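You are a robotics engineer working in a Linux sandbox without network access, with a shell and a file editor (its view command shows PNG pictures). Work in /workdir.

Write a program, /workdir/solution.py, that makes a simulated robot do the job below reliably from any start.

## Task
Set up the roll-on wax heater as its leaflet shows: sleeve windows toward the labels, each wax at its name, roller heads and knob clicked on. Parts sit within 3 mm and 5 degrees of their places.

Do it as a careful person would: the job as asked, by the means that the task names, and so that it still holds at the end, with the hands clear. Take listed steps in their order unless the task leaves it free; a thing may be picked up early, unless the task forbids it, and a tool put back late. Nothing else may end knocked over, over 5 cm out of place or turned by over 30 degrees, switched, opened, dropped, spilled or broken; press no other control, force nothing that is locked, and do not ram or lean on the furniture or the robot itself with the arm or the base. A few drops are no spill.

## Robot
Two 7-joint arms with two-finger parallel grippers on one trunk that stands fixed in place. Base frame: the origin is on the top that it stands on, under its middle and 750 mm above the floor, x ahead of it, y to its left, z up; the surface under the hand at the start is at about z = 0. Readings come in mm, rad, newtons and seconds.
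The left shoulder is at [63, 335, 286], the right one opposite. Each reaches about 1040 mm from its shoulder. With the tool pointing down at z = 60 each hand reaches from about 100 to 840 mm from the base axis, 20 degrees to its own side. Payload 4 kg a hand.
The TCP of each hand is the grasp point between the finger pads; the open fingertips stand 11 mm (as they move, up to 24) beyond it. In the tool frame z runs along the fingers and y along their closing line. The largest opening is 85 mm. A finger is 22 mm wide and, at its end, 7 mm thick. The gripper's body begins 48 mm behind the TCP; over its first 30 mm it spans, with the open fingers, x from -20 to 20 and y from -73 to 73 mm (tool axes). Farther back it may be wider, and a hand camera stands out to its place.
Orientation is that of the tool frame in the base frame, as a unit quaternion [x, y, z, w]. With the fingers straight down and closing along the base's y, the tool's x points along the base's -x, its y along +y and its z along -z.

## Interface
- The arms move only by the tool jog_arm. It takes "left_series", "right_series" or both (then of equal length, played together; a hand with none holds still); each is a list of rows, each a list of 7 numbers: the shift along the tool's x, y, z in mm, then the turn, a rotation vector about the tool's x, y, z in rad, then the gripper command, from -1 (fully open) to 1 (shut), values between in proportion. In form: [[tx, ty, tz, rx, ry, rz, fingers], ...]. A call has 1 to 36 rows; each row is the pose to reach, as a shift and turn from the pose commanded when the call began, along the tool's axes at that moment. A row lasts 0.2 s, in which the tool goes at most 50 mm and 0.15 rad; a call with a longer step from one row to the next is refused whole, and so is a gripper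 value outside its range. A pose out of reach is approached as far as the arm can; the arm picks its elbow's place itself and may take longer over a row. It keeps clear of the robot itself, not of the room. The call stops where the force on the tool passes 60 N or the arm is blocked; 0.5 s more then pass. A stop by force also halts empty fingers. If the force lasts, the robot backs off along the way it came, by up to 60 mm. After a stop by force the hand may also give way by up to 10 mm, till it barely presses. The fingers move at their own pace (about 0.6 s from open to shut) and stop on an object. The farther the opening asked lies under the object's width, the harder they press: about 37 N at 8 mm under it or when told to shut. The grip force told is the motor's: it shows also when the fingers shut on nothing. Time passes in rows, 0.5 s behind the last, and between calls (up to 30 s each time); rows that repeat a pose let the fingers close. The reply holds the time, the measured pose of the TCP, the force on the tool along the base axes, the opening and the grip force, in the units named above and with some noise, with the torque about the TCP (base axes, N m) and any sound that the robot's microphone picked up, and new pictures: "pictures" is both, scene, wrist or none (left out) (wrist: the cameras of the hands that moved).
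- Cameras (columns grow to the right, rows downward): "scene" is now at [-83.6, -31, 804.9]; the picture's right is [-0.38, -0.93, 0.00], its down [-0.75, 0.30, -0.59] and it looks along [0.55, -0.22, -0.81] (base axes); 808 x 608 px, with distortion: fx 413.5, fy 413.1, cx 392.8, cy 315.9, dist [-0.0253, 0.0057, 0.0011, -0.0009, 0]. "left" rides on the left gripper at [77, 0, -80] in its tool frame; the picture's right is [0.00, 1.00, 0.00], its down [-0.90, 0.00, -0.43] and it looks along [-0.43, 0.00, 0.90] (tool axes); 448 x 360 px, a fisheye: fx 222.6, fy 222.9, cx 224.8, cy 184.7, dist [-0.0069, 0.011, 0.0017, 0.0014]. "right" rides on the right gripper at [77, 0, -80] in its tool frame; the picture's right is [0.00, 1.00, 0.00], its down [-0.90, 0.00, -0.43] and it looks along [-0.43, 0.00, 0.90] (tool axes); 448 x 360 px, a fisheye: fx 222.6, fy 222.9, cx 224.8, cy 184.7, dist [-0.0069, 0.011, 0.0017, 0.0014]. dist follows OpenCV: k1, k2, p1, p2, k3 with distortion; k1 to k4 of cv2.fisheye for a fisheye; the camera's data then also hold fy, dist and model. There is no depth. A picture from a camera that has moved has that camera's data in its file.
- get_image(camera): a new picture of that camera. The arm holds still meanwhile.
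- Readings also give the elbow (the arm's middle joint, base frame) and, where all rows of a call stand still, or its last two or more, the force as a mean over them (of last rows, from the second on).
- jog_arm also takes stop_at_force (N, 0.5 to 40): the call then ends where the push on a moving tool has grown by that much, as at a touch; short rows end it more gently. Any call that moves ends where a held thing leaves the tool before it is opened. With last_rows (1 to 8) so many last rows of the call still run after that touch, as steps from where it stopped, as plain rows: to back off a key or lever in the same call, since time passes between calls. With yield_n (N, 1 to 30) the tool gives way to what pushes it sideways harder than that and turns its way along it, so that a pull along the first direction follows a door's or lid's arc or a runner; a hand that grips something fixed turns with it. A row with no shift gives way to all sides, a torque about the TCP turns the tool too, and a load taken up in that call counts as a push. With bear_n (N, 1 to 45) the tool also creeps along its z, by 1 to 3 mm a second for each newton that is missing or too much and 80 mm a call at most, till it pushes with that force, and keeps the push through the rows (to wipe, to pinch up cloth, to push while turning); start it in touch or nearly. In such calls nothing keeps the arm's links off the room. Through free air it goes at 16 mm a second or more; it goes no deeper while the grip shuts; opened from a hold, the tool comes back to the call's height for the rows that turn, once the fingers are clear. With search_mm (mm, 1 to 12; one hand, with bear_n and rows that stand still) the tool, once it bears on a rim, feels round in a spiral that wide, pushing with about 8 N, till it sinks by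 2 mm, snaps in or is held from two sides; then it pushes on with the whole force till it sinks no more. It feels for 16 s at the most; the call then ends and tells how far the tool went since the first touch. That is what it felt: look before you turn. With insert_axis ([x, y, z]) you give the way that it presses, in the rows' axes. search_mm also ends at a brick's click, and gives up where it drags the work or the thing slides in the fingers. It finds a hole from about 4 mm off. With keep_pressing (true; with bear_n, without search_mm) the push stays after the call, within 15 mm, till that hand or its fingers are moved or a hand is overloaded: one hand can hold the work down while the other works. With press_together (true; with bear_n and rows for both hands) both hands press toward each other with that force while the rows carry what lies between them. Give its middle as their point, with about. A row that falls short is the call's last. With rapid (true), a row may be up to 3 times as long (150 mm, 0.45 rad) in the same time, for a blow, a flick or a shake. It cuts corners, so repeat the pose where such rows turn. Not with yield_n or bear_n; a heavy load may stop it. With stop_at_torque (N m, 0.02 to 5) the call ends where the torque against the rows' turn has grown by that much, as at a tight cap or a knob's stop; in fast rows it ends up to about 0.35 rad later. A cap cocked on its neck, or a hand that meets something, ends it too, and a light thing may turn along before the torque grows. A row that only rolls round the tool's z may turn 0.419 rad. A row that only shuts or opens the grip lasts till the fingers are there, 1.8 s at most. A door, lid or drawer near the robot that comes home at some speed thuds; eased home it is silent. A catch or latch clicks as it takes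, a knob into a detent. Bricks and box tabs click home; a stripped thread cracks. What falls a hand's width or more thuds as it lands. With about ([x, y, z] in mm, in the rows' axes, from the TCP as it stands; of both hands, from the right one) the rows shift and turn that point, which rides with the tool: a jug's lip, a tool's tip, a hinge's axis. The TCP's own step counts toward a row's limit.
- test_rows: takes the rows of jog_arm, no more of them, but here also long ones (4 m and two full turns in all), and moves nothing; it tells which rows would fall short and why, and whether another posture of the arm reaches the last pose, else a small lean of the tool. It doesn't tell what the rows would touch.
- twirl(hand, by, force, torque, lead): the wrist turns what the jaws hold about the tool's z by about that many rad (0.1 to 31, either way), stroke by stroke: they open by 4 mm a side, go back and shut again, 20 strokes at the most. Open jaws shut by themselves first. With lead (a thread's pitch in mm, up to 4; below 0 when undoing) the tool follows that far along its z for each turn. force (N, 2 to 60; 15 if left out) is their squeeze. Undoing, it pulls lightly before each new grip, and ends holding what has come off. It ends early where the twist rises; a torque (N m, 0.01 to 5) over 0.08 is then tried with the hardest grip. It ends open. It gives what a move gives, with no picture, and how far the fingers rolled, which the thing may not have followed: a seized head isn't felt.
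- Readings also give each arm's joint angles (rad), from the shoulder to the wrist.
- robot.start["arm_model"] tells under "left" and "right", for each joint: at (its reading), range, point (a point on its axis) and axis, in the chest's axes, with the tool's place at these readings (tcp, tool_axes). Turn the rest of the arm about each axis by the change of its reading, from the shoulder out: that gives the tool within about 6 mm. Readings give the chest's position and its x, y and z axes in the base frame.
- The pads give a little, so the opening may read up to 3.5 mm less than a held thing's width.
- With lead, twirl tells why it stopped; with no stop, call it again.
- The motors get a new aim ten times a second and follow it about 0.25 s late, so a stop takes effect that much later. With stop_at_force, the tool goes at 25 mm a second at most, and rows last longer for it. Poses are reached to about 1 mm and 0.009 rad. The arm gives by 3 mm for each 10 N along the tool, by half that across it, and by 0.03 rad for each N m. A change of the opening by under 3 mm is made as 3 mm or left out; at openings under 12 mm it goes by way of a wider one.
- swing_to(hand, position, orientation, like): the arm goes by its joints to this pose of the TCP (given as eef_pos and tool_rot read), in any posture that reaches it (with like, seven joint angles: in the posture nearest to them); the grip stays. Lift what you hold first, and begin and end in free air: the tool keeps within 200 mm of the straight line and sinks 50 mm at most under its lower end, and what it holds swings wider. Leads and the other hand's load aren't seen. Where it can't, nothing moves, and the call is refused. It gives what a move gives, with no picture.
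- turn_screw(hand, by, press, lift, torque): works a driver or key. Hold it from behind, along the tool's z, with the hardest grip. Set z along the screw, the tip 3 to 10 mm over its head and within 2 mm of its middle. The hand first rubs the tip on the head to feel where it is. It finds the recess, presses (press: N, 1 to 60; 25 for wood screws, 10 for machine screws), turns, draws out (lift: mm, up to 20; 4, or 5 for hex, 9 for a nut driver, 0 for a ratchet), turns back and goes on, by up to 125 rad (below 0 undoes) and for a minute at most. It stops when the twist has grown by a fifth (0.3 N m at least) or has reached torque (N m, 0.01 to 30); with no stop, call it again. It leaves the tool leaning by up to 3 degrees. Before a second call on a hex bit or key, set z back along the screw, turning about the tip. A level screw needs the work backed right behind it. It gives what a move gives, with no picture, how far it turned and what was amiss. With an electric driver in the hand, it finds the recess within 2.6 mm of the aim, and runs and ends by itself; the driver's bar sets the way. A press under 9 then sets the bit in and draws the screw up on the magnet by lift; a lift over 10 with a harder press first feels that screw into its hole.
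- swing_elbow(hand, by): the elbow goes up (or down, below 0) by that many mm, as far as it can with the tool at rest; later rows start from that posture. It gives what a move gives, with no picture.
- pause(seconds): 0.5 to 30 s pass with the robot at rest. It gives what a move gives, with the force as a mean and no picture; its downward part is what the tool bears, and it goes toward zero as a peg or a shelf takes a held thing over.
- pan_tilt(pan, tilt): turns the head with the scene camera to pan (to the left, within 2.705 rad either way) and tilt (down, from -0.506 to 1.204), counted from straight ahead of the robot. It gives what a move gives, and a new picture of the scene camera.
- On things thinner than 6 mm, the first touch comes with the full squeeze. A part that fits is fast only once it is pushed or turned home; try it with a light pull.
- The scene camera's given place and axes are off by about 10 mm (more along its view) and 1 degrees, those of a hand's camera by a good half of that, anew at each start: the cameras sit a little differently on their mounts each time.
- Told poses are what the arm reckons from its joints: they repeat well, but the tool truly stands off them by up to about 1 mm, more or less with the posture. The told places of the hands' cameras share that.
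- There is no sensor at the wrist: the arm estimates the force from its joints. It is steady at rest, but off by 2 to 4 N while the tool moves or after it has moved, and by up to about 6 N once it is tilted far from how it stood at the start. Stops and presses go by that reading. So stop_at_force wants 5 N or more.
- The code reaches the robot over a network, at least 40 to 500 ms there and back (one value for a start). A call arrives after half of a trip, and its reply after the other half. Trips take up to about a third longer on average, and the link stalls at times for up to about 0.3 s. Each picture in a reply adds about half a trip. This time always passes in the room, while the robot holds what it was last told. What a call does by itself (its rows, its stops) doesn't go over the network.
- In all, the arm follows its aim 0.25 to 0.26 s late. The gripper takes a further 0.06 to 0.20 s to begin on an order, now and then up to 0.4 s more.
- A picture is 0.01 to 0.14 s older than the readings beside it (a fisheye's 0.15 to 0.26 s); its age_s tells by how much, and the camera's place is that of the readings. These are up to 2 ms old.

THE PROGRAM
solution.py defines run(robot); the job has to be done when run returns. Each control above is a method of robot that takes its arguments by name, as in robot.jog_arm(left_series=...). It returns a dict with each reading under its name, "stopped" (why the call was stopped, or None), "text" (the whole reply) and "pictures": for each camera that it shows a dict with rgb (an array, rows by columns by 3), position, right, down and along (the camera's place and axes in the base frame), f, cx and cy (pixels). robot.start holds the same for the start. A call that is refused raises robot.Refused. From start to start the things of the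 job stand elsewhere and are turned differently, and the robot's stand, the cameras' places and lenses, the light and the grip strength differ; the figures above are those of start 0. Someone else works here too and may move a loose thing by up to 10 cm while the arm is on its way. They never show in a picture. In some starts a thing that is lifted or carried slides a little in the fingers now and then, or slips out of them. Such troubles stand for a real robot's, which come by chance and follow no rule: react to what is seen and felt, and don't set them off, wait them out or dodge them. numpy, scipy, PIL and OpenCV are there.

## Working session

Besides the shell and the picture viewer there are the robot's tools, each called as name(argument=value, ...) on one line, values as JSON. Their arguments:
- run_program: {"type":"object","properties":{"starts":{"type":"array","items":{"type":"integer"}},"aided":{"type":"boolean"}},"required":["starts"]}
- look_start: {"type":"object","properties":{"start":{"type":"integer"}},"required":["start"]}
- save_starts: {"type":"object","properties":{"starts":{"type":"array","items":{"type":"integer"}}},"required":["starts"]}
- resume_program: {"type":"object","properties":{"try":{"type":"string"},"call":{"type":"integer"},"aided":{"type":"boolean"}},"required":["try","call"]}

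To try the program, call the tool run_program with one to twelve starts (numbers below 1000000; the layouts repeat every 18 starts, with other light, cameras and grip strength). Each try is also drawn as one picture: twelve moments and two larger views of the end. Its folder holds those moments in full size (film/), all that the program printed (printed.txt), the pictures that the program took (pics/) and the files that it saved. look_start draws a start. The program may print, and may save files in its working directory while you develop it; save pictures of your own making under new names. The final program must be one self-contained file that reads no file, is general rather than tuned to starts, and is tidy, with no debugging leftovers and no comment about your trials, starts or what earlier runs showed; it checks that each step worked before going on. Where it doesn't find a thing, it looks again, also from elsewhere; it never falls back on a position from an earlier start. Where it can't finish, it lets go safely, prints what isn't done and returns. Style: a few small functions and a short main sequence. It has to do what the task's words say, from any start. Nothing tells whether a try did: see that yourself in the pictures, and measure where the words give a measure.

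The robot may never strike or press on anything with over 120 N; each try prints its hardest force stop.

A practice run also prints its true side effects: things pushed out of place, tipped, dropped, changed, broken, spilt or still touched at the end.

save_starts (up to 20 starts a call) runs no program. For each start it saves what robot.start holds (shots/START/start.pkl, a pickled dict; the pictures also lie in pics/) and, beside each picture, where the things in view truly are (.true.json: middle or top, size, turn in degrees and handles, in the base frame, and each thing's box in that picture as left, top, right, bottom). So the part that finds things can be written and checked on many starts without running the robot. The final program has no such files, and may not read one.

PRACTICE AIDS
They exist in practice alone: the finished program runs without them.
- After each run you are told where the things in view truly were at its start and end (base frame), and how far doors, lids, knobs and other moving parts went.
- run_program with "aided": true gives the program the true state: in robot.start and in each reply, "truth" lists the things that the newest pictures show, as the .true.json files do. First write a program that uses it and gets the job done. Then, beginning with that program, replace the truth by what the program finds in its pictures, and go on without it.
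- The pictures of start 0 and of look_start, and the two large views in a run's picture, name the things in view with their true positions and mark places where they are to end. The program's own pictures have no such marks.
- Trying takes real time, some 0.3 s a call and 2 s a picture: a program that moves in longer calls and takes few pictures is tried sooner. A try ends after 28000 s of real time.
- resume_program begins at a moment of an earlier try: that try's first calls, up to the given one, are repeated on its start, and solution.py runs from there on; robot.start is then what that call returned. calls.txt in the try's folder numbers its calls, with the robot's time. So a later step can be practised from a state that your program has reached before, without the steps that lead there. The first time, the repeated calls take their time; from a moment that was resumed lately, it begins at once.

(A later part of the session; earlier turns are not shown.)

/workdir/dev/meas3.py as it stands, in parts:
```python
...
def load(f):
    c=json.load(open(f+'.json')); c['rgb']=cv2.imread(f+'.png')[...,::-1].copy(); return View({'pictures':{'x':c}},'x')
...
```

```bash
cd /workdir && cat src/d_arm.py src/e_bench.py
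```

```text
# ---------------------------------------------------------------- arms

DOWN = pose(turn=PI * Y)
EYE = np.array([77., 0, -80])           # the hand camera in the tool frame
GAZE = np.array([-.34, 0, .94])         # the middle of its picture's part that the fingers leave free
OPEN = 85.
TRUNK = np.array([block((-48, 48), (-48, 48), (0, 52)), block((-36, 36), (-36, 36), (0, 100)),
                  block((-112, 73), (-28, 28), (96, 126)),
                  pose((-12, 0, 110), -.17 * Y) @ block((-26, 26), (-22, 22), (0, 760)),
                  block((10, 110), (280, 380), (0, 340)), block((10, 110), (-380, -280), (0, 340))])


def fingertip(gap):
    """How far the fingertips stand beyond the TCP at this opening."""
    return np.sqrt(57 ** 2 - (gap / 2 - 5) ** 2) - 31.9


def hand_blocks(gap, tip):
    """The fingers, the gripper's body, the camera and the wrist, in the tool frame."""
    fingers = [block((-x, x), (side * gap / 2, side * (gap / 2 + y)), (tip - z0, tip - z1)) for side in (1, -1)
               for x, y, z0, z1 in ((11, 8, 0, 14), (11, 14, 14, 38), (15, 31, 42, 60), (20, 20, 40, 75))]
    return np.array(fingers + [block((-20, 20), (-70, 70), (-100, -48)), block((-40, 40), (-45, 45), (-170, -70)),
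                               block((30, 96), (-25, 25), (-130, -72)), block((0, 92), (-48, 48), (-200, -130)),
                               block((-48, 48), (-48, 48), (-355, -170))])


def sweep(A, B, long_way=False):
    """Poses from A to B in steps that fit one row each; the roll goes the short or the long way round."""
    ends = []
    for T in (A, B):
        lean = unit(np.cross(-Z, T[:3, 2])) * np.arccos(np.clip(-T[2, 2], -1, 1))
        level = pose(turn=-lean) @ T
        ends.append(np.r_[T[:3, 3], lean, np.arctan2(-level[1, 0], -level[0, 0])])
    change = ends[1] - ends[0]
    change[6] = (change[6] + PI) % (2 * PI) - PI
    change[6] -= long_way * np.copysign(2 * PI, change[6])
    count = int(max(norm(change[:3]) / 30, norm(change[3:]) / .1)) + 1
    steps = ends[0] + np.arange(1, count + 1)[:, None] / count * change
    return pose(steps[:, :3], steps[:, 3:6]) @ pose(turn=steps[:, 6:] * Z) @ DOWN


class Arm:
    """One arm: its last readings, what it can reach, and its moves."""

    def __init__(self, robot, side):
        self.robot, self.side = robot, side
        self.sign = 1 if side == "left" else -1
        self.shoulder = np.array([60., 330 * self.sign, 286])
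        self.mount = np.eye(4)          # from the told place of the hand camera to its true one
        self.calibrated = self.parked = self.clicked = False
        self.asked_gap = OPEN
        self.load = None                # the thing in the fingers
        self.grip = None                # its pose in the tool frame
        self.read(robot.start)

    def read(self, reply):
        self.reply = reply
        self.pose = pose(reply[self.side + "_eef_pos"], Rotation.from_quat(reply[self.side + "_tool_rot"]).as_rotvec())
        self.gap = reply[self.side + "_finger_gap"]
        if self.load:
            self.load.pose = self.pose @ self.grip
        return reply

    def posture(self, T):
        """With the elbow up: the wrist's and elbow's places, and the wrist's bend and roll."""
        wrist = T[..., :3, 3] - 309.5 * T[..., :3, 2]
        reach = norm(wrist - self.shoulder, axis=-1, keepdims=True)
        out = (wrist - self.shoulder) / reach
        along = np.clip((421 ** 2 - 314.5 ** 2 + reach ** 2) / (2 * reach), -421, 421)
        elbow = self.shoulder + out * along + unit(Z - out * out[..., 2:]) * np.sqrt(421 ** 2 - along ** 2)
        x, y, z = (dot(unit(wrist - elbow), T[..., :3, axis]) for axis in range(3))
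        return wrist, elbow, np.arccos(np.clip(z, -1, 1)), np.arctan2(y, x)

    def strain(self, T):
        """How near a pose lies to the limits of the arm: 0 well within them, 1 at the first."""
        wrist, _, bend, roll = self.posture(T)
        out = wrist - self.shoulder
        return np.max([(norm(out, axis=-1) - 645) / 80, (345 - norm(out, axis=-1)) / 85,
                       (230 - norm(out[..., :2], axis=-1)) / 90, (.6 - bend) / .4, (bend - 1.55) / .4,
                       (abs(roll) - 1.9) / .8, 0 * roll], 0)

    def aloft(self, T, height):
        """The pose lifted to this height, and drawn in as far as the arm's length asks for that."""
        T = raised(T, max(height - T[2, 3], 0))
        out = self.posture(T)[0] - self.shoulder
        excess = norm(out[:2]) - np.sqrt(max(712 ** 2 - out[2] ** 2, 0))
        return pose(-max(excess, 0) * unit(out * (1, 1, 0))) @ T

    def blocks(self, T, hand):
        """The hand's blocks and the two long links, at each of these poses."""
        wrist, elbow, _, _ = self.posture(T)
        side = unit(np.cross(Z, wrist - self.shoulder))
        links = [frame((b - a) / 2, 48 * side, 48 * unit(np.cross(b - a, side)), (a + b) / 2)
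                 for a, b in ((elbow, wrist), (.55 * self.shoulder + .45 * elbow, elbow))]
        return np.concatenate([T[:, None] @ hand, np.stack(links, 1)], 1)

    def jog(self, path, gap=None, **options):
        """One call through these poses; returns why it was stopped, or None."""
        self.asked_gap = self.asked_gap if gap is None else gap
        rows = [[*row, 1 - 2 * self.asked_gap / OPEN] for row in between(self.pose, np.array(path)).tolist()]
        self.parked = False
        reply = self.read(self.robot.jog_arm(**{self.side + "_series": rows}, **options))
        self.clicked |= any(sound in str(reply.get("heard")) for sound in ("snap", "click"))
        if self.load and self.gap < self.asked_gap + 2.5:
            part, self.load, part.score = self.load, None, 0
            raise Trouble(f"the {part.kind} slipped out of the fingers")
        return reply["stopped"]

    def follow(self, path, gap=None):
        """Goes along a path through free air and comes to rest."""
        path = [*path, path[-1], path[-1]]
        for first in range(0, len(path), 30):
            stopped = self.jog(path[first:first + 30], gap)
            if stopped:
                raise Trouble(f"the {self.side} arm stopped on its way: {stopped}")
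            if norm(self.pose[:3, 3] - path[first:first + 30][-1][:3, 3]) > 30:
                raise Trouble(f"the {self.side} arm fell short of its aim")
            self.raise_elbow()
        if norm(self.pose[:3, 3] - path[-1][:3, 3]) > 2:
            self.jog(sweep(self.pose, path[-1]))

    def feel(self, goal, force, step=4.):
        """Goes straight toward a pose till something resists with this force; tells whether it did."""
        count = min(int(norm(goal[:3, 3] - self.pose[:3, 3]) / step) + 1, 36)
        change = np.arange(1, count + 1)[:, None] / count * between(self.pose, goal)
        return bool(self.jog(self.pose @ pose(change[:, :3], change[:, 3:]), stop_at_force=force))

    def raise_elbow(self):
        sag = self.posture(self.pose)[1] - self.reply[self.side + "_elbow"]
        if norm(sag) > 70 and sag[2] > 5:
            self.read(self.robot.swing_elbow(hand=self.side, by=float(sag[2])))

    def look(self):
        return View(self.robot.get_image(camera=self.side)["pictures"][self.side], self)

    def park(self):
        """Lifts the empty hand clear and swings it aside, elbow up."""
        if self.parked:
            return
        self.jog(sweep(self.pose, self.aloft(self.pose, 400))[:36], OPEN)
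        aside = pose(self.shoulder + (300, 200 * self.sign, 130), (self.sign * .6 + PI) * Z) @ DOWN
        self.read(self.robot.swing_to(
            hand=self.side, position=aside[:3, 3].tolist(), like=[-.6, .1, 0, 1.6, 0, 1.4, 0],
            orientation=Rotation.from_matrix(aside[:3, :3]).as_quat().tolist()))
        self.parked = True


# ---------------------------------------------------------------- the bench: what lies where, and ways through it

def slab(height):
    return block((-2000, 2000), (-2000, 2000), (-200, height))[None]


def solids(things):
    return np.concatenate([NOTHING, *(thing.blocks for thing in things)])


def room(arm, poses, hand, fixed):
    """How far the arm stays from the fixed blocks at each pose; far below zero where it cannot get there."""
    gaps, reached = np.full(len(poses), -999.), arm.strain(poses) < 1
    if reached.any():
        gaps[reached] = clearance(arm.blocks(poses[reached], hand), fixed)
    return gaps


class Bench:
    """What is known of the things on the table, and the moves and looks that keep clear of them."""

    def __init__(self, robot):
        self.robot = robot
        self.arms = [Arm(robot, side) for side in ("left", "right")]    # the one nearer the dock comes first
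        self.dock = self.board = self.leaflet = None
        self.loose, self.seated = [], []
        self.headroom = 280             # hands travel above this, for what has not been seen
        self.random = np.random.default_rng(0)

    def things(self, *but):
        return [thing for thing in (self.dock, self.leaflet, *self.seated, *self.loose) if thing and thing not in but]

    def blockers(self, *but):
        """What may hide a thing from a camera."""
        return np.concatenate([TRUNK, grown(solids(thing for thing in self.things(*but) if thing.score), -1)])

    def obstacles(self, arm, *but):
        other = self.arms[arm is self.arms[0]]
        resting_arm = other.blocks(other.pose[None], hand_blocks(OPEN, 24))[0] if other.parked else NOTHING
        return np.concatenate([TRUNK, resting_arm, solids(self.things(arm.load, *but))])

    def ground(self, point):
        """The height of the board or the table under a point."""
        on_board = self.board and (abs(place(inv(self.board.pose), point)) < self.board.shape.size / 2)[:2].all()
        return BOARD_TOP if on_board else 0.

    def route(self, arm, goal, gap):
        """A free path to the goal: up, across (by a detour if need be) and down; None if there is none."""
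        hand = hand_blocks(max(gap, arm.gap), fingertip(min(gap, arm.gap)))
        hand = np.concatenate([hand, arm.grip @ arm.load.shape.blocks]) if arm.load else hand
        fixed = np.concatenate([self.obstacles(arm), slab(0)])
        above = np.concatenate([fixed, slab(self.headroom - 12)])
        least = np.minimum(room(arm, np.array([arm.pose, goal]), hand, fixed) - 2, 10)
        detours = [arm.shoulder + r * np.array([np.cos(a), np.sin(a), 0]) for r in (300, 420, 540)
                   for a in np.arange(-5, 6) * .4]
        options = []
        for height in range(140, 460, 30):
            start, end = arm.aloft(arm.pose, height), arm.aloft(goal, height)
            up, down = sweep(arm.pose, start), sweep(end, goal)
            if (all(room(arm, path, hand, fixed).min() > margin for path, margin in zip((up, down), least))
                    and room(arm, np.array([start, end]), hand, above).min() > 12):
                for long_way in (False, True):
                    across = sweep(start, end, long_way)
                    options.append((len(up) + len(across) + len(down) + height / 30, up, [across], down))
                    for spot in detours:
                        via = across[len(across) // 2].copy()
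                        via[:2, 3] = spot[:2]
                        length = (norm(via - start) + norm(end - via)) / 30
                        options.append((len(up) + max(length, len(across)) + len(down) + height / 30 + 4, up, [start, via, end], down))
        for _, up, across, down in sorted(options, key=lambda option: option[0]):
            across = across[0] if len(across) == 1 else np.concatenate([sweep(*across[:2]), sweep(*across[1:])])
            if room(arm, across, hand, above).min() > 12:
                return np.concatenate([up, up[-1:], across, across[-1:], down])
        return None

    def go(self, arm, goal, gap=None):
        path = self.route(arm, goal, arm.gap if gap is None else gap)
        if path is None:
            raise Trouble(f"the {arm.side} arm finds no free way")
        arm.follow(path, gap)

    def view(self, arm, target, distance, direction=-Z, *but):
        """Looks at a point from about this distance and direction; None where the arm cannot get to do that."""
        leans = [0 * X] + [a * np.array([np.cos(b), np.sin(b), 0]) for a in (.2, .4, .6) for b in np.arange(8) * PI / 4]
        turns = (pose(turn=leans)[:, None] @ pose(turn=np.arange(24)[:, None] * PI / 12 * Z) @ DOWN).reshape(-1, 4, 4)
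        farther = np.array([1, 1.12, 1.25, 1.45, 1.8])
        poses = np.concatenate([pose(target) @ turns @ pose(-EYE - k * distance * GAZE) for k in farther])
        cost = (3 * norm(poses[:, :3, :3] @ GAZE - unit(direction), axis=1) + np.arccos(-poses[:, 2, 2].clip(-1, 1))
                + .12 * abs(arm.posture(poses)[3] - arm.posture(arm.pose)[3]) + np.repeat(2.5 * farther, len(turns)))
        poses = poses[np.argsort(cost + arm.strain(poses) ** 2)]
        poses = poses[(arm.strain(poses) < .85) & (poses[:, 2, 3] > self.headroom + 10)][:900]
        poses = poses[~crossed_by(poses[:, :3] @ np.r_[EYE, 1], target, self.blockers(*but)).any(0)]
        fixed = np.concatenate([self.obstacles(arm), slab(self.headroom - 15)])
        for goal in poses[room(arm, poses, hand_blocks(OPEN, fingertip(OPEN)), fixed) > 15][:6]:
            path = self.route(arm, goal, arm.gap if arm.load else OPEN)
            if path is not None:
                arm.follow(path, None if arm.load else OPEN)
                return arm.look()
        return None

    def views(self, arm, target, distance, heading, count, *but, slant=.6):
        """Looks at a point from so many sides, the first time toward the heading."""
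        directions = (place(pose(turn=2 * PI * k / count * Z), unit(heading * (1, 1, 0))) for k in range(count))
        views = [self.view(arm, target, distance, slant * direction - Z, *but) for direction in directions]
        return [view for view in views if view]

    def scene(self, target):
        """The head camera's view of a point."""
        out = target - self.robot.start["pictures"]["scene"]["position"]
        reply = self.robot.pan_tilt(pan=float(np.arctan2(out[1], out[0])),
                                    tilt=float(np.clip(np.arctan2(-out[2], norm(out[:2])), .5, 1.2)))
        return View(reply["pictures"]["scene"])

    def use(self, arm):
        """Gets the other arm out of the way, and this one's camera calibrated."""
        self.arms[arm is self.arms[0]].park()
        if not arm.calibrated:
            views = self.views(arm, self.dock.middle, 330, self.dock.pose[:3, 0], 3, self.dock, slant=.4)
            calibrate(arm, self.dock, views, self.blockers(self.dock))
            calibrate(arm, self.dock, views + self.close_views_of_dock(arm), self.blockers(self.dock))
            arm.calibrated = True
        return arm

    def close_views_of_dock(self, arm):
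        T = self.dock.pose
        views = [self.view(arm, place(T, np.array([x, 0, 30])), 200, T[:3, :3] @ direction, self.dock)
                 for x, direction in ((-60, (.4, 0, -1)), (0, (0, .5, -1)), (60, (-.4, 0, -1)), (0, (0, -.3, -1)))]
        return [view for view in views if view]


# ---------------------------------------------------------------- finding things

def find_large(kind, views, middle, radius, blockers, least):
    """The dock or the board as the views show it; None where they do not."""
    shape, ground = SHAPES[kind], BOARD_TOP * (kind == "dock")
    fits = [fit(shape, T, views, blockers, (20, 20, 8 if kind == "dock" else 1, .01, .01, .2), (7, 5, 4, 3, 2, 2, 2))
            for T in Plan(views, middle, radius, blockers).peaks(shape, raised(np.eye(4), ground), 4)]
    T, support = max(fits, key=lambda fitted: score(fitted[1]), default=(None, np.zeros(1)))
    if score(support) < least:
        return None
    thing = Thing(kind, T, views)
    thing.score = score(support)
    return thing


def find_dock(bench):
    """Finds the dock with the head camera, then with the nearer hand, and the leaflet beside it."""
    for arm in bench.arms:
        arm.park()
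    for heading in (0, -.9, .9, -1.7, 1.7):
        ahead = 450 * np.array([np.cos(heading), np.sin(heading), 0])
        bench.dock = find_large("dock", [bench.scene(ahead)], ahead, 700, NOTHING, .55)
        if bench.dock:
            break
    else:
        raise Trouble("the dock is not to be seen")
    bench.arms.sort(key=lambda arm: norm(arm.shoulder - bench.dock.middle))
    arm, dock = bench.arms[0], bench.dock
    views = bench.views(arm, dock.middle, 370, dock.pose[:3, 0], 3, dock, slant=.36)
    dock.pose = (find_large("dock", views, dock.middle, 200, TRUNK, .3) or dock).pose
    calibrate(arm, dock, views, TRUNK)


def survey(bench, arm, shift=(0, 0), height=380):
    """Views from above, all round the dock."""
    ring = [(220, 160), (440, 160), (440, -160), (220, -160), (0, -160), (-220, -160), (-440, -160), (-440, 160), (-220, 160)]
    views = [bench.view(arm, place(bench.dock.pose, np.r_[np.add(spot, shift), 60]), height - 60) for spot in ring]
    return [view for view in views if view]


def adopt(bench, found, least):
    """Adds the parts that show well enough and take up no room that something else has."""
    for thing in found:
        body = grown(thing.blocks[None, :1], -6)
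        if thing.score > least and thing.middle[2] > 0 and clearance(body, bench.blockers())[0] > 0:
            bench.loose.append(thing)


def missing(bench):
    """The kinds of the parts that have not been seen for sure, one entry for each part."""
    sure = [thing.kind for thing in bench.seated + bench.loose if thing.score > SURE]
    return [kind for kind in PARTS for _ in range((1 if kind in ("knob", *POCKETS) else 3) - sure.count(kind))]


def take_stock(bench):
    """Finds the dock, the leaflet, the board and the loose parts."""
    find_dock(bench)
    arm, dock = bench.arms[0], bench.dock
    views = dock.views + survey(bench, arm)
    where = Plan(views[:3], dock.middle, 600, TRUNK).leaflet()
    if where is None:
        where = Plan(views + [bench.scene(dock.middle)], dock.middle, 700, TRUNK).leaflet()
    if where is None:
        raise Trouble("the leaflet is not to be seen, so the hands cannot be kept clear of it")
    bench.leaflet = Thing("leaflet", where)
    bench.leaflet.score, bench.headroom = 1, 125
    calibrate(arm, dock, views + bench.close_views_of_dock(arm), bench.blockers(dock))
    arm.calibrated = True
    bench.board = find_large("board", views, dock.middle, 300, bench.blockers(), .35)
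    plan = Plan(views, dock.middle, 620, bench.blockers())
    adopt(bench, locate(plan, missing(bench), RESTS, 4), LIKELY)


def search(bench, kind, effort):
    """Looks again for a part: with the head camera, or from other places with a hand."""
    kinds, dock = [kind] * 3, bench.dock
    if effort % 2:
        views = survey(bench, bench.use(bench.arms[0]), bench.random.uniform(-90, 90, 2), 300)
        plans = [Plan(views, dock.middle, 700, bench.blockers())]
    else:
        for arm in bench.arms:
            arm.park()
        views = [bench.scene(place(dock.pose, x * X)) for x in (-200, 200)]
        for view in views:
            seen, _ = fit(dock.shape, dock.pose, [view], bench.blockers(dock), (20, 20, 20, .02, .02, .02), (12, 9, 7, 5, 3, 2, 2))
            view.told = dock.pose @ inv(seen) @ view.told
        plans = [Plan([view], dock.middle, 700, bench.blockers()) for view in views]
    for plan in plans:
        adopt(bench, locate(plan, kinds, RESTS, 4), LIKELY - .03 * effort)


def inspect(bench, part):
    """Looks at a part from close by; where it is not as thought, finds out what lies around there.

    Gives the part as it now lies, or None.
    """
    arm = bench.use(bench.arms[0])
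    lost, spot = not part.score, part.middle
    if lost:
        bench.loose.remove(part)
        spot = spot * (1, 1, 0) + 30 * Z
        views = bench.views(arm, spot, 280, arm.shoulder - spot, 3, bench.dock, *bench.seated, slant=.4)
    else:
        side = part.pose[:3, 1 if abs(part.pose[2, 1]) < .7 else 0]
        views = bench.views(arm, spot, 180, side * np.sign(side @ (spot - arm.pose[:3, 3]) + 1e-6), 2, part)
        bench.loose.remove(part)
        if views and settle(part, views, bench.blockers()).score > SURE:
            rivals = [Thing(kind, part.pose @ pose(shift * Z, turn)) for kind, shift, turn in LOOKALIKES.get(part.kind, ())]
            best = max([part] + [settle(rival, views, bench.blockers()) for rival in rivals], key=lambda thing: thing.score)
            lay_flat(best, bench.ground(best.middle), bench.blockers())
            bench.loose.append(best)
            return best if best is part else None
        views += bench.views(arm, spot, 280, np.cross(Z, side), 2, slant=.4)
    if views:
        for near in [thing for thing in bench.loose if norm((thing.middle - spot)[:2]) < 200]:
            if settle(near, best_views(views, near, bench.blockers(near)) or near.views, bench.blockers(near)).score < LIKELY:
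                bench.loose.remove(near)
        plan = Plan(views, spot, 230, bench.blockers())
        kinds = list(dict.fromkeys([part.kind, *missing(bench)]))
        adopt(bench, locate(plan, kinds, RESTS, 4) + locate(plan, [part.kind] * lost, RESTS, BOARD_TOP + 36), SURE - .05)
    return None


SURE, LIKELY = .55, .45
LOOKALIKES = {"head": [("cover", 0, 0 * X)], "cover": [("head", 0, 0 * X)]}
```

```bash
cd /workdir && cat src/f_plan.py src/g_job.py dev/t_plan.py dev/common.py dev/log.py
```

```text
# ---------------------------------------------------------------- choosing how to hold and carry a part

HOLDS = {"knob": ((10,), (6, 3, 0)),    # where on a part's axis the fingers aim, and how far their tips go past that
         "sleeve": ((72, 44, 16), (10, 4, -2, -8, -14)),
         **{wax: ((91, 70, 51, 30, 12), (10, 4, -2, -8, -14)) for wax in POCKETS},
         "head": ((6,), (4.3, 2, 0, -2, -4)),
         "cover": ((12,), (7, 4, 1, -2))}
BACK_OFF = 50                           # a hand comes to a part, and leaves it, along its fingers from this far
Move = namedtuple("Move", "cost arm grip width opening end release seats")


@cache
def grips(kind):
    """All ways to hold a part: the tool's poses in its frame, the widths held, and a cost for poor holds."""
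    shape, (anchors, depths) = SHAPES[kind], HOLDS[kind]
    yaws = np.arange(0, 2 * PI, PI / 12 if kind == "knob" else PI / 2)
    yaw, pitch, anchor, depth = np.array(list(product(yaws, np.arange(24) * PI / 12, anchors, depths))).T
    widths = np.where(abs(np.cos(yaw)) > .5, *shape.size[1::-1]).round() if kind != "knob" else 0 * yaw + 30
    tips = pose(anchor[:, None] * Z, yaw[:, None] * Z) @ pose(turn=pitch[:, None] * Y) @ DOWN @ pose(depth[:, None] * Z)
    pad = np.array([(x, 0, -z, 1) for x in np.arange(-10, 11, 2) for z in np.arange(1, 36, 2)]).T
    area = 4 * (abs(inv(shape.blocks[0]) @ tips @ pad)[:, :3].max(1) < 1).sum(1)
    palm = clearance(tips[:, None] @ block((-20, 20), (-40, 40), (-120, -48)), shape.blocks)
    good = (area > 80) & (palm > 0)
    cost = 1 - np.minimum(area / 450, 1) + .02 * (depths[0] - depth) + .4 * (widths > shape.size[1] + 1)
    return (tips @ pose(-fingertip(widths)[:, None] * Z))[good], widths[good], cost[good]


def access(bench, arm, part, poses, widths, holders=()):
    """What it costs to open and shut the fingers on a part at each pose, and how wide they may open there."""
    cost, opening = np.full(len(poses), np.inf), widths + 8
    fixed = bench.obstacles(arm, part, *holders)
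    floor = np.concatenate([slab(0), solids([*holders, bench.board] if bench.board else holders)])
    ways = [poses @ pose(-back * Z) for back in (0, BACK_OFF / 2, BACK_OFF)]
    strain = np.max([arm.strain(way) for way in (*ways, raised(poses, 25))], 0)
    possible = (poses[:, 2, 2] < -.45) & (abs(poses[:, 2, 1]) < .65) & (strain < .93)
    for width, spare in product(set(widths), (9, 20)):
        which = np.flatnonzero(possible & (widths == width))
        hand = hand_blocks(min(width + spare, OPEN), fingertip(width))
        which = which[room(arm, poses[which], hand, floor) > 1.4]
        gaps = np.min([room(arm, way[which], hand, fixed) for way in ways], 0)
        new = np.where(gaps > 2, .5 * (spare < 20) + 12 / gaps.clip(1) ** 1.5, np.inf)
        opening[which] = np.where(new < cost[which], min(width + spare, OPEN), opening[which])
        cost[which] = np.minimum(new, cost[which])
    return cost + 1.5 * np.arccos(-poses[:, 2, 2].clip(-1, 1)) ** 2 + strain ** 2, opening


def cloth_under(part, poses, widths):
    """For each pose, how much of the place for the open fingertips shows the colour of the towel."""
    tips = np.array([(x, side, 25, 1) for x in (-12, 12) for side in (-1, 1)], float)
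    points = np.einsum("nij,nkj->nki", poses[:, :3], tips * np.c_[0 * widths + 1, widths / 2 + 12, np.ones((len(widths), 2))][:, None])
    shown = [cv2.remap(view.colours[COLOURS.index("teal")], np.float32(view.project(points)), None, cv2.INTER_NEAREST)
             for view in part.views]
    return np.min(shown, 0).mean(1) / 255


def resting_places(bench, part, turns):
    """Poses in which the part could be set down on free parts of the board, turned in these ways."""
    T, shape = (bench.board or bench.dock).pose, part.shape
    spots = place(T, np.array([(x, y, 0.) for x in range(-340, 341, 20) for y in range(-60, 61, 20)])) * (1, 1, 0)
    others = np.concatenate([TRUNK, solids(bench.things(part))])
    free = clearance(pose(spots)[:, None] @ block((-1, 1), (-1, 1), (10, 120)), others, 110)
    worth, chosen = free - .25 * abs(norm((spots - bench.arms[0].shoulder)[:, :2], axis=1) - 430), []
    for i in np.argsort(-worth):
        if len(chosen) < 6 and free[i] > 30 and all(norm(spots[i] - spot) > 70 for spot in chosen):
            chosen.append(spots[i])
    poses = [pose(spot, yaw * Z) @ resting(shape, turn, bench.ground(spot))
             for spot, turn, yaw in product(chosen, turns, np.arange(12) * PI / 6)]
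    poses = [P for P in poses if len({bench.ground(place(P @ shape.blocks[0], np.array(corner)))
                                      for corner in product((-1.1, 1.1), repeat=3)}) == 1]
    poses = np.reshape(poses, (-1, 4, 4))
    return poses[clearance(poses[:, None] @ shape.blocks, others) > 12]


def moves(bench, arm, part, where, ends, step=None):
    """The ways for an arm to take a part from where it lies to each of the ends; with a step, into its seat."""
    holds, widths, cost = grips(part.kind)
    chosen = holds[:, 2, 2] < (-.95 if step else 1)
    holds, widths, cost = holds[chosen], widths[chosen], cost[chosen]
    taking, openings = access(bench, arm, part, where @ holds, widths, getattr(part, "holders", ()))
    cost = cost + taking + (4 * cloth_under(part, where @ holds, widths) if where is part.pose and part.views else 0)
    if step:
        cost += 8 * (1 + holds[:, 2, 2])
    end, hold = (index.ravel() for index in np.meshgrid(np.arange(len(ends)), np.argsort(cost)[:np.isfinite(cost).sum()]))
    poses = ends[end] @ holds[hold]
    rough = cost[hold] + 1.5 * np.arccos(-poses[:, 2, 2].clip(-1, 1)) ** 2 + arm.strain(poses) ** 2
    rough[(poses[:, 2, 2] > -.45) | (arm.strain(poses) > .93)] = np.inf
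    best = np.argsort(rough)[:min(np.isfinite(rough).sum(), 2500)]
    end, hold, poses = end[best], hold[best], poses[best]
    leaving, releases = access(bench, arm, part, poses, widths[hold], step.holders if step else ())
    if step:
        leaving[arm.strain(raised(poses, step.depth + HOVER)) > .93] = np.inf
    total, found = cost[hold] + leaving, {}
    for i in np.argsort(total)[:np.isfinite(total).sum()]:
        found.setdefault(end[i], Move(total[i], arm, holds[hold[i]], widths[hold[i]], openings[hold[i]],
                                      ends[end[i]], releases[i], bool(step)))
    return list(found.values())


def plan_move(bench, arms, part, where, step, stops):
    """The first of the moves that take a part to its seat with so many stops to set it down; None if there are none."""
    if stops:
        turns = RESTS[:1] if stops == 1 else [*RESTS, *([-PI / 2 * X] if part.kind == "sleeve" else [])]
        ends = resting_places(bench, part, turns)
    else:
        ends = step.goal @ pose(turn=step.turns[:, None] * Z)
    options = [move for arm in arms for move in moves(bench, arm, part, where, ends, None if stops else step)]
    options.sort(key=lambda move: move.cost)
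    if not stops:
        return next(iter(options), None)
    scored = []
    for move in options[:40 // stops ** 2]:
        onward = plan_move(bench, arms, part, move.end, step, stops - 1)
        if onward:
            scored.append(move._replace(cost=move.cost + onward.cost))
        if len(scored) > 3 - stops:
            break
    return min(scored, key=lambda move: move.cost, default=None)


def choose_move(bench, part, step):
    """A move that brings a part on its way: with few stops, with ease, and with the nearer arm if it can."""
    best = None
    for count, stops in ((1, 0), (1, 1), (1, 2), (2, 0), (2, 1), (2, 2), (2, 3)):
        move = plan_move(bench, bench.arms[:count], part, part.pose, step, stops)
        if move:
            move = move._replace(cost=move.cost + stops + count)
            best = min(best or move, move, key=lambda option: option.cost)
        if best and best.cost < 4.5 + 4 * stops + 8 * (count - 1):
            break
    return best


HOVER = 45


# ---------------------------------------------------------------- the steps of the leaflet

class Step:
    """One part to be seated: where it goes in its holder, and how deep it goes in."""

    def __init__(self, name, kind, holder, offset, depth, clicks=False):
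        self.name, self.kind, self.holder, self.offset, self.depth, self.clicks = name, kind, holder, offset, depth, clicks
        self.turns = np.arange(0, 2 * PI, {"knob": PI / 6, "sleeve": 2 * PI}.get(kind, PI))    # that change nothing
        self.part = None

    @property
    def holders(self):
        """What lies under the part, from the dock up."""
        return [*self.holder.holders, self.holder.part] if isinstance(self.holder, Step) else [self.holder]

    @property
    def goal(self):
        return self.holders[-1].pose @ pose(self.offset)

    def nearest(self, T):
        """Of the poses that count as seated, the one nearest to T."""
        return min(self.goal @ pose(turn=self.turns[:, None] * Z), key=lambda goal: norm(between(goal, T)[3:]))


def leaflet_steps(dock):
    sleeves = [Step(f"{wax} sleeve", "sleeve", dock, (x, 8, 16), 20) for wax, x in POCKETS.items()]
    waxes = [Step(f"{wax} cartridge", wax, sleeve, (0, 0, 10), 78) for wax, sleeve in zip(POCKETS, sleeves)]
    heads = [Step(f"{wax.kind} roller head", "head", wax, (0, 0, 102), 8, clicks=True) for wax in waxes]
    covers = [Step(f"{wax} cover", "cover", head, (0, 0, 12), 17) for wax, head in zip(POCKETS, heads)]
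    return [Step("knob", "knob", dock, (128, 4, 36), 11, clicks=True), *sleeves, *waxes, *heads, *covers]
exec(open('/workdir/dev/common.py').read())
import json
class FR:
    def __init__(s,st): s.start=st
def truth_things(s):
    out={}
    for f in ('scene','left','right'):
        for t in json.load(open(f'/workdir/shots/{s}/pics/000_{f}.true.json'))['things']:
            if t['name'] in KIND: out[(t['name'],tuple(t['centre']))]=t
    return list(out.values())
def thing_of(t,board,rng):
    k=KIND[t['name']]; sh=SHAPES[k]; tilt=t['tilt']; h=t['foot_top_z'][1]-t['foot_top_z'][0]
    R=pose(turn=np.radians(t['yaw'])*Z)
    if tilt>60:
        ax=X if abs(h-sh.size[1])<abs(h-sh.size[0]) else Y
        R=R@pose(turn=np.radians(tilt)*ax*rng.choice([-1,1]))
    elif tilt>2:
        y=place(inv(board.pose),np.array(t['centre'])); a=board.pose[:3,0]*-np.sign(y[1]) if abs(abs(y[1])-100)<abs(abs(y[0])-380) else board.pose[:3,1]*np.sign(y[0])
        R=pose(turn=np.radians(tilt)*a)@R
    T=pose(t['centre'])@R@pose(-CEN[k]*Z)
    if k=='leaflet': T=T@pose((0,-96.5,0))
    if tilt<=2: T[2,3]=t['foot_top_z'][0]
    th=Thing(k,T); th.score=1; return th
def make_bench(s,seed=0):
    rng=np.random.default_rng(seed)
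    st=pickle.load(open(f'/workdir/shots/{s}/start.pkl','rb')); b=Bench(FR(st)); tr=truth_things(s)
    b.dock=thing_of([t for t in tr if t['name']=='heater dock'][0],None,rng)
    bt=[t for t in tr if t['name']=='wax board']
    b.board=thing_of(bt[0],None,rng) if bt else Thing('board',b.dock.pose@pose((0,-42,-8)))
    b.leaflet=thing_of([t for t in tr if 'leaflet' in t['name']][0],None,rng)
    b.loose=[thing_of(t,b.board,rng) for t in tr if KIND[t['name']] in PARTS]
    b.arms.sort(key=lambda arm: norm(arm.shoulder - b.dock.middle)); b.headroom=125
    for a in b.arms: a.pose=pose(a.shoulder + (300, 200 * a.sign, 130), (a.sign * .6 + PI) * Z) @ DOWN; a.parked=True
    return b
def dry(b):
    out=[]
    for step in leaflet_steps(b.dock):
        txt=step.kind[:2]+':'; t0=time.time()
        for part in [p for p in b.loose if p.kind==step.kind]:
            m=choose_move(b,part,step)
            if m: break
        for n in range(5):
            if m is None: txt+='NONE%s'%part.middle.round(); break
            a=m.arm; pre=part.pose@m.grip@pose(-BACK_OFF*Z); a.load=None; a.gap=85
            r1=b.route(a,pre,m.opening); a.pose=raised(part.pose@m.grip,25); a.gap=m.width; a.load=part; a.grip=inv(m.grip)
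            goal=raised(m.end@m.grip,step.depth+HOVER if m.seats else 25); r2=b.route(a,goal,m.width); a.load=None; a.pose=m.end@m.grip@pose(-BACK_OFF*Z)
            lean=lambda T: int(round(np.degrees(np.arccos(-T[2,2].clip(-1,1)))))
            plain=m.seats and m.cost<3.6 and r1 is not None and r2 is not None and a is b.arms[0]
            txt+='.' if plain else '[%s%.1f %d>%d w%d o%d/%d%s%s]'%('' if a is b.arms[0] else 'OTHER ',m.cost,lean(part.pose@m.grip),lean(m.end@m.grip),m.width,m.opening-m.width,m.release-m.width,' NOROUTE1' if r1 is None else '',' NOROUTE2' if r2 is None else '')
            if a is not b.arms[0]: a.pose=pose(a.shoulder + (300, 200 * a.sign, 130), (a.sign * .6 + PI) * Z) @ DOWN
            part.pose=m.end
            if m.seats: break
            m=choose_move(b,part,step)
        part.pose=step.goal; step.part=part; b.loose.remove(part); b.seated.append(part)
        out.append(txt+('(%.0fs)'%(time.time()-t0) if time.time()-t0>4 else ''))
    return ' '.join(out)
if __name__=='__main__':
    for s in map(int,sys.argv[1:]): print(s,dry(make_bench(s)),flush=True)
import pickle,sys,time,glob
SRC=''.join(open(f).read() for f in sorted(glob.glob('/workdir/src/*.py')))
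exec(compile(SRC,'/workdir/tmp/all.py','exec')); open('/workdir/tmp/all.py','w').write(SRC)
np.set_printoptions(suppress=True,precision=2,linewidth=170)
KIND={'heater dock':'dock','heating sleeve':'sleeve','roller head':'head','roller cover':'cover','heat knob':'knob','wax board':'board','wax heater leaflet':'leaflet','honey roll-on cartridge':'honey','rose roll-on cartridge':'rose','aloe roll-on cartridge':'aloe'}
CEN={'dock':23.5,'sleeve':44,'head':14.5,'cover':12,'knob':9.5,'board':4,'leaflet':132.5,'honey':55,'rose':55,'aloe':55}
class FA:
    def __init__(s): s.mount=np.eye(4)
def survey_views(f):
    st,L=pickle.load(open(f,'rb')); a=FA(); V=[]; truth={}
    for l in L:
        a.pose,a.gap=l['pose'],l['gap']; V.append(View(l['pic'],a))
    return st,a,V,[t for t in st['truth'] if t['name'] in KIND]
def draw(view,things,sc=2,blockers=np.empty((0,4,4))):
    im=cv2.resize(view.picture['rgb'][...,::-1],None,fx=sc,fy=sc,interpolation=cv2.INTER_CUBIC)
    for t in things:
        bl=np.concatenate([blockers]+[grown(o.blocks,-1) for o in things if o is not t and o.kind!='board'])
        p,g,_,o,w,s=match_edges(view,t.shape,t.pose,1.5,bl)
        if len(p):
            for a,c in zip(view.project(p),s): cv2.circle(im,tuple(int(round(x)) for x in (a+.5)*sc-.5),1,(0,200,0) if c>.4 else (0,0,255),-1)
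    return im[::-1,::-1] if view.arm else im
def mont(ims,cols,out='/workdir/tmp/a.png'):
    ims=list(ims); h=max(i.shape[0] for i in ims); w=max(i.shape[1] for i in ims)
    ims=[cv2.copyMakeBorder(np.ascontiguousarray(i),0,h-i.shape[0],0,w-i.shape[1],0) for i in ims]
    while len(ims)%cols: ims.append(ims[0]*0)
    cv2.imwrite(out,np.vstack([np.hstack(ims[i:i+cols]) for i in range(0,len(ims),cols)]))
def centre(t): return place(t.pose,CEN[t.kind]*Z)
def yawtilt(T): return np.degrees([np.arctan2(T[1,0],T[0,0]),np.arccos(np.clip(T[2,2],-1,1))])
def load_log(f):
    out=[]
    with open(f,'rb') as h:
        while True:
            try: n,a,r=pickle.load(h)
            except Exception: break
            if n!='note' and isinstance(r,dict):
                for p in r['pictures'].values(): p['rgb']=cv2.imdecode(p['rgb'],1)
            out.append((n,a,r))
    return out
def judge(t,tr):
    c=centre(t); best=min((x for x in tr if KIND.get(x['name']) not in (None,'dock','board','leaflet')),key=lambda x:norm(np.array(x['centre'])-c))
    d=c-best['centre']; ok=KIND[best['name']]==t.kind and norm(d)<9
    yt=yawtilt(t.pose)
    return ok,'%-6s %.2f lead %4.0f %s %s'%(t.kind,t.score,t.lead,'OK ' if ok else 'BAD(%s)'%KIND[best['name']] if norm(d)<60 else 'ghost',(d.round(1) if norm(d)<60 else c.round()))+' yaw %.0f/%s tilt %.0f/%s'%(yt[0],best.get('yaw'),yt[1],best.get('tilt'))

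import pickle as _pickle
class _Rec:
    def __init__(s, robot):
        s._r=robot; s.start=robot.start; s.Refused=robot.Refused; s._f=open('log.pkl','wb'); s._dump(('start',{},robot.start))
    def _dump(s,x):
        n,a,r=x
        if isinstance(r,dict):
            r=dict(r); r['pictures']={k:{**p,'rgb':cv2.imencode('.png',p['rgb'])[1]} for k,p in (r.get('pictures') or {}).items()}
        _pickle.dump((n,a,r),s._f); s._f.flush()
    def note(s,tag,data): _pickle.dump(('note',tag,data),s._f); s._f.flush()
    def __getattr__(s,n):
        def f(**a):
            try: r=getattr(s._r,n)(**a)
            except s.Refused as e:
                s._dump((n,a,str(e))); raise
            s._dump((n,a,r)); return r
        return f
_run=run
def run(robot): return _run(_Rec(robot))
```

View /workdir/start0/pics/000_scene.png

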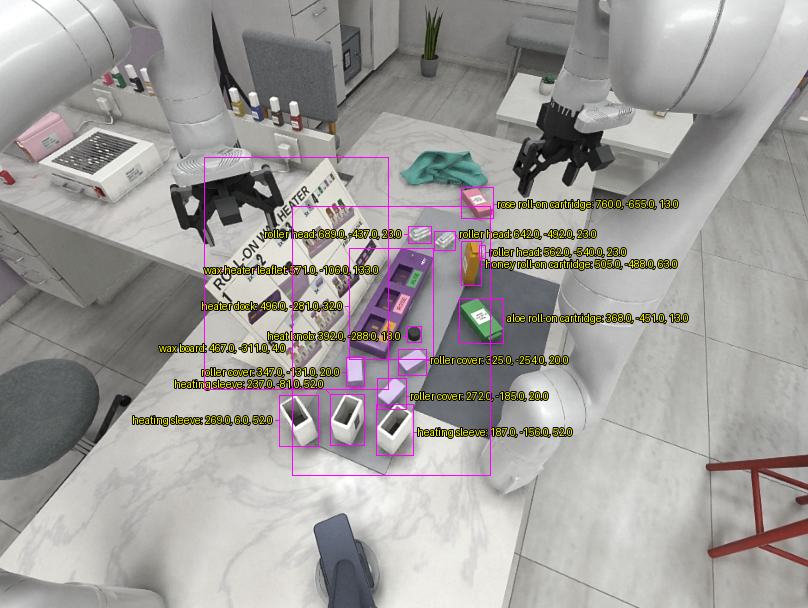

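```bash
cd /workdir && cat dev/phys2.py dev/phys3.py; ls runs runs/011_start3; python3 - <<'E'
import json
for t in json.load(open('/workdir/shots/0/pics/000_scene.true.json'))['things']: print({k:v for k,v in t.items() if k!='box'})
E
```

```text
def run(robot):
    arms={s:Arm(robot,s) for s in ('left','right')}
    tr=[{'name': 'heater dock', 'centre': [505.0, -297.0, 32.0], 'yaw': -46.0, 'foot_top_z': [8.0, 55.0]}, {'name': 'heating sleeve', 'centre': [196.0, -143.0, 52.0], 'yaw': -46.0, 'foot_top_z': [8.0, 96.0]}, {'name': 'honey roll-on cartridge', 'centre': [771.0, -508.0, 63.0], 'yaw': -24.0, 'foot_top_z': [8.0, 118.0]}, {'name': 'roller cover', 'centre': [268.0, -220.0, 20.0], 'yaw': -46.0, 'foot_top_z': [8.0, 32.0]}, {'name': 'heating sleeve', 'centre': [230.0, -63.0, 52.0], 'yaw': -102.0, 'foot_top_z': [8.0, 96.0]}, {'name': 'rose roll-on cartridge', 'centre': [543.0, -663.0, 55.0], 'yaw': -13.0, 'foot_top_z': [0.0, 110.0]}, {'name': 'roller cover', 'centre': [337.0, -186.0, 20.0], 'yaw': 137.0, 'foot_top_z': [8.0, 32.0]}, {'name': 'heating sleeve', 'centre': [418.0, -17.0, 44.0], 'yaw': -119.0, 'foot_top_z': [0.0, 88.0]}, {'name': 'aloe roll-on cartridge', 'centre': [731.0, -573.0, 63.0], 'yaw': -99.0, 'foot_top_z': [8.0, 118.0]}, {'name': 'roller cover', 'centre': [369.0, -122.0, 20.0], 'yaw': -46.0, 'foot_top_z': [8.0, 32.0]}, {'name': 'roller head', 'centre': [529.0, -470.0, 23.0], 'yaw': 118.0, 'foot_top_z': [8.0, 37.0]}, {'name': 'roller head', 'centre': [662.0, -521.0, 23.0], 'yaw': 103.0, 'foot_top_z': [8.0, 37.0]}, {'name': 'roller head', 'centre': [712.0, -448.0, 23.0], 'yaw': -112.0, 'foot_top_z': [8.0, 37.0]}, {'name': 'heat knob', 'centre': [364.0, -274.0, 18.0], 'yaw': 131.0, 'foot_top_z': [8.0, 27.0]}, {'name': 'wax board', 'centre': [475.0, -326.0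, 4.0], 'yaw': -46.0, 'foot_top_z': [0.0, 8.0]}, {'name': 'wax heater leaflet', 'centre': [682.0, -197.0, 133.0], 'yaw': -43.0, 'foot_top_z': [0.0, 265.0]}]
    def T(name,k=0,c=0):
        t=[t for t in tr if t['name']==name][k]
        return pose((*t['centre'][:2],t['foot_top_z'][0]),np.radians(t['yaw'])*Z)
    D=T('heater dock'); A=arms['right']
    def show(tag,st=None):
        r=A.reply; print(tag,'z %.1f'%A.pose[2,3],'F',r['right_contact_force'],'gap',A.gap,r['right_gripper_force'],(st or '')[29:70],[l for l in r['text'].split('\n') if not any(l.startswith(k) for k in ('left_','right_','time','chest','head ','stopped','right joints'))],[k for k in r if 'left' not in k and 'right' not in k] if tag[:2]=='se' else '')
    def up(P,d): return pose((0,0,d))@P
    def goto(P,gap=None):
        h=270
        a=A.pose.copy(); a[2,3]=max(h,a[2,3]); b=P.copy(); b[2,3]=max(h,b[2,3])
        mid=sweep(a,b)
        if abs(A.posture(mid)[3]).max()>2.7: mid=sweep(a,b,True)
        A.follow(np.concatenate([sweep(A.pose,a),mid,sweep(b,P)]),gap)
    def shot(): robot.get_image(camera='right')
    def job(src,dst,w,ztip,flips,press,off=(0,0,0)):
        best=None
        for f,g in flips:
            G=pose((0,0,ztip+fingertip(w)),f*PI*Z)@DOWN
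            P,Q=src@G,dst@pose(turn=g*PI*Z)@G
            c=max(abs(A.posture(P)[3]),abs(A.posture(Q)[3]))
            if best is None or c<best[0]: best=c,P,Q
        _,P,Q=best
        goto(up(P,70),w+24); shot(); A.follow(sweep(A.pose,P)); A.jog([P],w-8); show('grip'); shot()
        goto(up(Q,press[0]+8)); shot(); show('hover')
        H=A.pose.copy(); depth=press[0]+8+6
        st=A.jog([pose(off)@up(Q,press[0]+8-d) for d in np.linspace(0,depth,int(depth/8)+2)[1:]],stop_at_force=8); show('down %.1f'%(A.pose[2,3]-Q[2,3]),st); shot()
        st=A.jog([A.pose],bear_n=press[1],search_mm=3); show('search %.1f'%(A.pose[2,3]-Q[2,3]),st); print(' rel',between(Q,A.pose).round(2))
        r=robot.get_image(camera='right')
        A.jog([A.pose],w+14); show('open'); A.follow(sweep(A.pose,up(A.pose,70))); r=robot.get_image(camera='right')
        for t in r['truth']:
            if norm(np.array(t['centre'][:2])-dst[:2,3])<8 or 'dock' in t['name']: print('   ',t['name'],t['centre'],t['yaw'],t['tilt'],t['foot_top_z'])
    any_=[(0,0),(1,0),(0,1),(1,1)]
    #job(T('heat knob'),D@pose((127.5,4,36)),30,4,any_,(11,40))
    #job(T('heating sleeve',0),D@pose((-105,8,16)),38,62,[(0,0),(1,0)],(20,15))
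    job(T('rose roll-on cartridge'),D@pose((-105,8,24)),26,86,any_,(80,20))
    job(T('roller head',0),D@pose((-105,8,126)),32,2,any_,(8,42))
    job(T('roller cover',0),D@pose((-105,8,138)),32,5,any_,(17,30))
def run(robot):
    A=Arm(robot,'right'); P=A.pose@pose((0,0,-6))
    def show(tag,st=None):
        r=A.reply; print(tag,between(P,A.pose)[:3].round(1),'F',r['right_contact_force'],(st or '')[29:50],r.get('heard'),r['time'])
    def tr():
        r=robot.get_image(camera='right')
        for t in r['truth']:
            if norm(np.array(t['centre'][:2])-(437,-215))<12 and 'head' in t['name']: print('   ',t['name'],t['centre'],t['yaw'],t['tilt'],t['foot_top_z'])
    A.asked_gap=24
    for x,y in [(0,0),(0,1),(0,2),(0,-1),(0,-2),(1,0),(2,0),(-1,0),(-2,0)]:
        A.jog([P@pose((x,y,0))]); A.jog([P@pose((x,y,0))])
        st=A.jog([P@pose((x,y,d)) for d in np.arange(1,9)*1.5],stop_at_force=7); show('%s'%((x,y),))
        A.jog([A.pose@pose((0,0,-6))])
    A.jog([P]); A.jog([P])
    st=A.jog([P@pose((0,0,d)) for d in np.arange(1,9)*1.5],stop_at_force=7); show('touch')
    st=A.jog([A.pose]*3,bear_n=45); show('bear',st); tr()
    robot.pause(seconds=.5); st=A.jog([A.pose]*2); show('still',st)
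    st=A.jog([A.pose@pose((0,0,-1))]*2); show('up 1',st)
    st=A.jog([A.pose@pose((0,0,-4))]*2); show('up 4',st)
    st=A.jog([A.pose],50); show('open',st)
    st=A.jog([A.pose@pose((0,0,-30))]*2); show('up 30',st)
    st=A.jog([A.pose@pose((0,0,-10))]*2); show('up 10',st)
    A.jog([A.pose],0); show('shut')
    st=A.jog([pose((0,0,-d))@A.pose for d in (5,10,15,20,25,30)],stop_at_force=8); show('touch',st); tr()
    for k in range(8):
        st=A.jog([A.pose@pose((0,0,2))]); show('push 2',st)
runs:
002_start0
003_start0
004_start0
005_start14
005_start5
006_start3
007_start3
008_start3
009_start3
010_start3
011_start3

runs/011_start3:
calls.txt
film
film.png
log.pkl
pics
printed.txt
solution.py
{'name': 'heater dock', 'centre': [496.0, -281.0, 32.0], 'size': [310.0, 90.0, 47.0], 'yaw': -45.0, 'tilt': 0, 'foot_top_z': [8.0, 55.0]}
{'name': 'heating sleeve', 'centre': [187.0, -156.0, 52.0], 'size': [62.0, 38.0, 88.0], 'yaw': 122.0, 'tilt': 0, 'foot_top_z': [8.0, 96.0]}
{'name': 'honey roll-on cartridge', 'centre': [505.0, -488.0, 63.0], 'size': [50.0, 26.0, 110.0], 'yaw': -19.0, 'tilt': 0, 'foot_top_z': [8.0, 118.0]}
{'name': 'roller cover', 'centre': [325.0, -254.0, 20.0], 'size': [56.0, 32.0, 24.0], 'yaw': 103.0, 'tilt': 0, 'foot_top_z': [8.0, 32.0]}
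{'name': 'heating sleeve', 'centre': [237.0, -81.0, 52.0], 'size': [62.0, 38.0, 88.0], 'yaw': -45.0, 'tilt': 0, 'foot_top_z': [8.0, 96.0]}
{'name': 'rose roll-on cartridge', 'centre': [760.0, -655.0, 13.0], 'size': [50.0, 26.0, 110.0], 'yaw': -91.0, 'tilt': 90, 'foot_top_z': [0.0, 26.0]}
{'name': 'roller cover', 'centre': [272.0, -185.0, 20.0], 'size': [56.0, 32.0, 24.0], 'yaw': -62.0, 'tilt': 0, 'foot_top_z': [8.0, 32.0]}
{'name': 'heating sleeve', 'centre': [269.0, 6.0, 52.0], 'size': [62.0, 38.0, 88.0], 'yaw': -165.0, 'tilt': 0, 'foot_top_z': [8.0, 96.0]}
{'name': 'aloe roll-on cartridge', 'centre': [368.0, -451.0, 13.0], 'size': [50.0, 26.0, 110.0], 'yaw': -84.0, 'tilt': 90, 'foot_top_z': [0.0, 26.0]}
{'name': 'roller cover', 'centre': [347.0, -131.0, 20.0], 'size': [56.0, 32.0, 24.0], 'yaw': -16.0, 'tilt': 0, 'foot_top_z': [8.0, 32.0]}
{'name': 'roller head', 'centre': [562.0, -540.0, 23.0], 'size': [56.0, 32.0, 29.0], 'yaw': -55.0, 'tilt': 0, 'foot_top_z': [8.0, 37.0]}
{'name': 'roller head', 'centre': [642.0, -492.0, 23.0], 'size': [56.0, 32.0, 29.0], 'yaw': -63.0, 'tilt': 0, 'foot_top_z': [8.0, 37.0]}
{'name': 'roller head', 'centre': [689.0, -437.0, 23.0], 'size': [56.0, 32.0, 29.0], 'yaw': -79.0, 'tilt': 0, 'foot_top_z': [8.0, 37.0]}
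{'name': 'heat knob', 'centre': [392.0, -288.0, 18.0], 'size': [30.0, 30.0, 19.0], 'yaw': 68.0, 'tilt': 0, 'foot_top_z': [8.0, 27.0]}
{'name': 'wax heater leaflet', 'centre': [571.0, -106.0, 133.0], 'size': [420.0, 193.0, 265.0], 'yaw': -46.0, 'tilt': 0, 'foot_top_z': [0.0, 265.0]}
{'name': 'wax board', 'centre': [467.0, -311.0, 4.0], 'size': [760.0, 200.0, 8.0], 'yaw': -45.0, 'tilt': 0, 'foot_top_z': [0.0, 8.0]}
```

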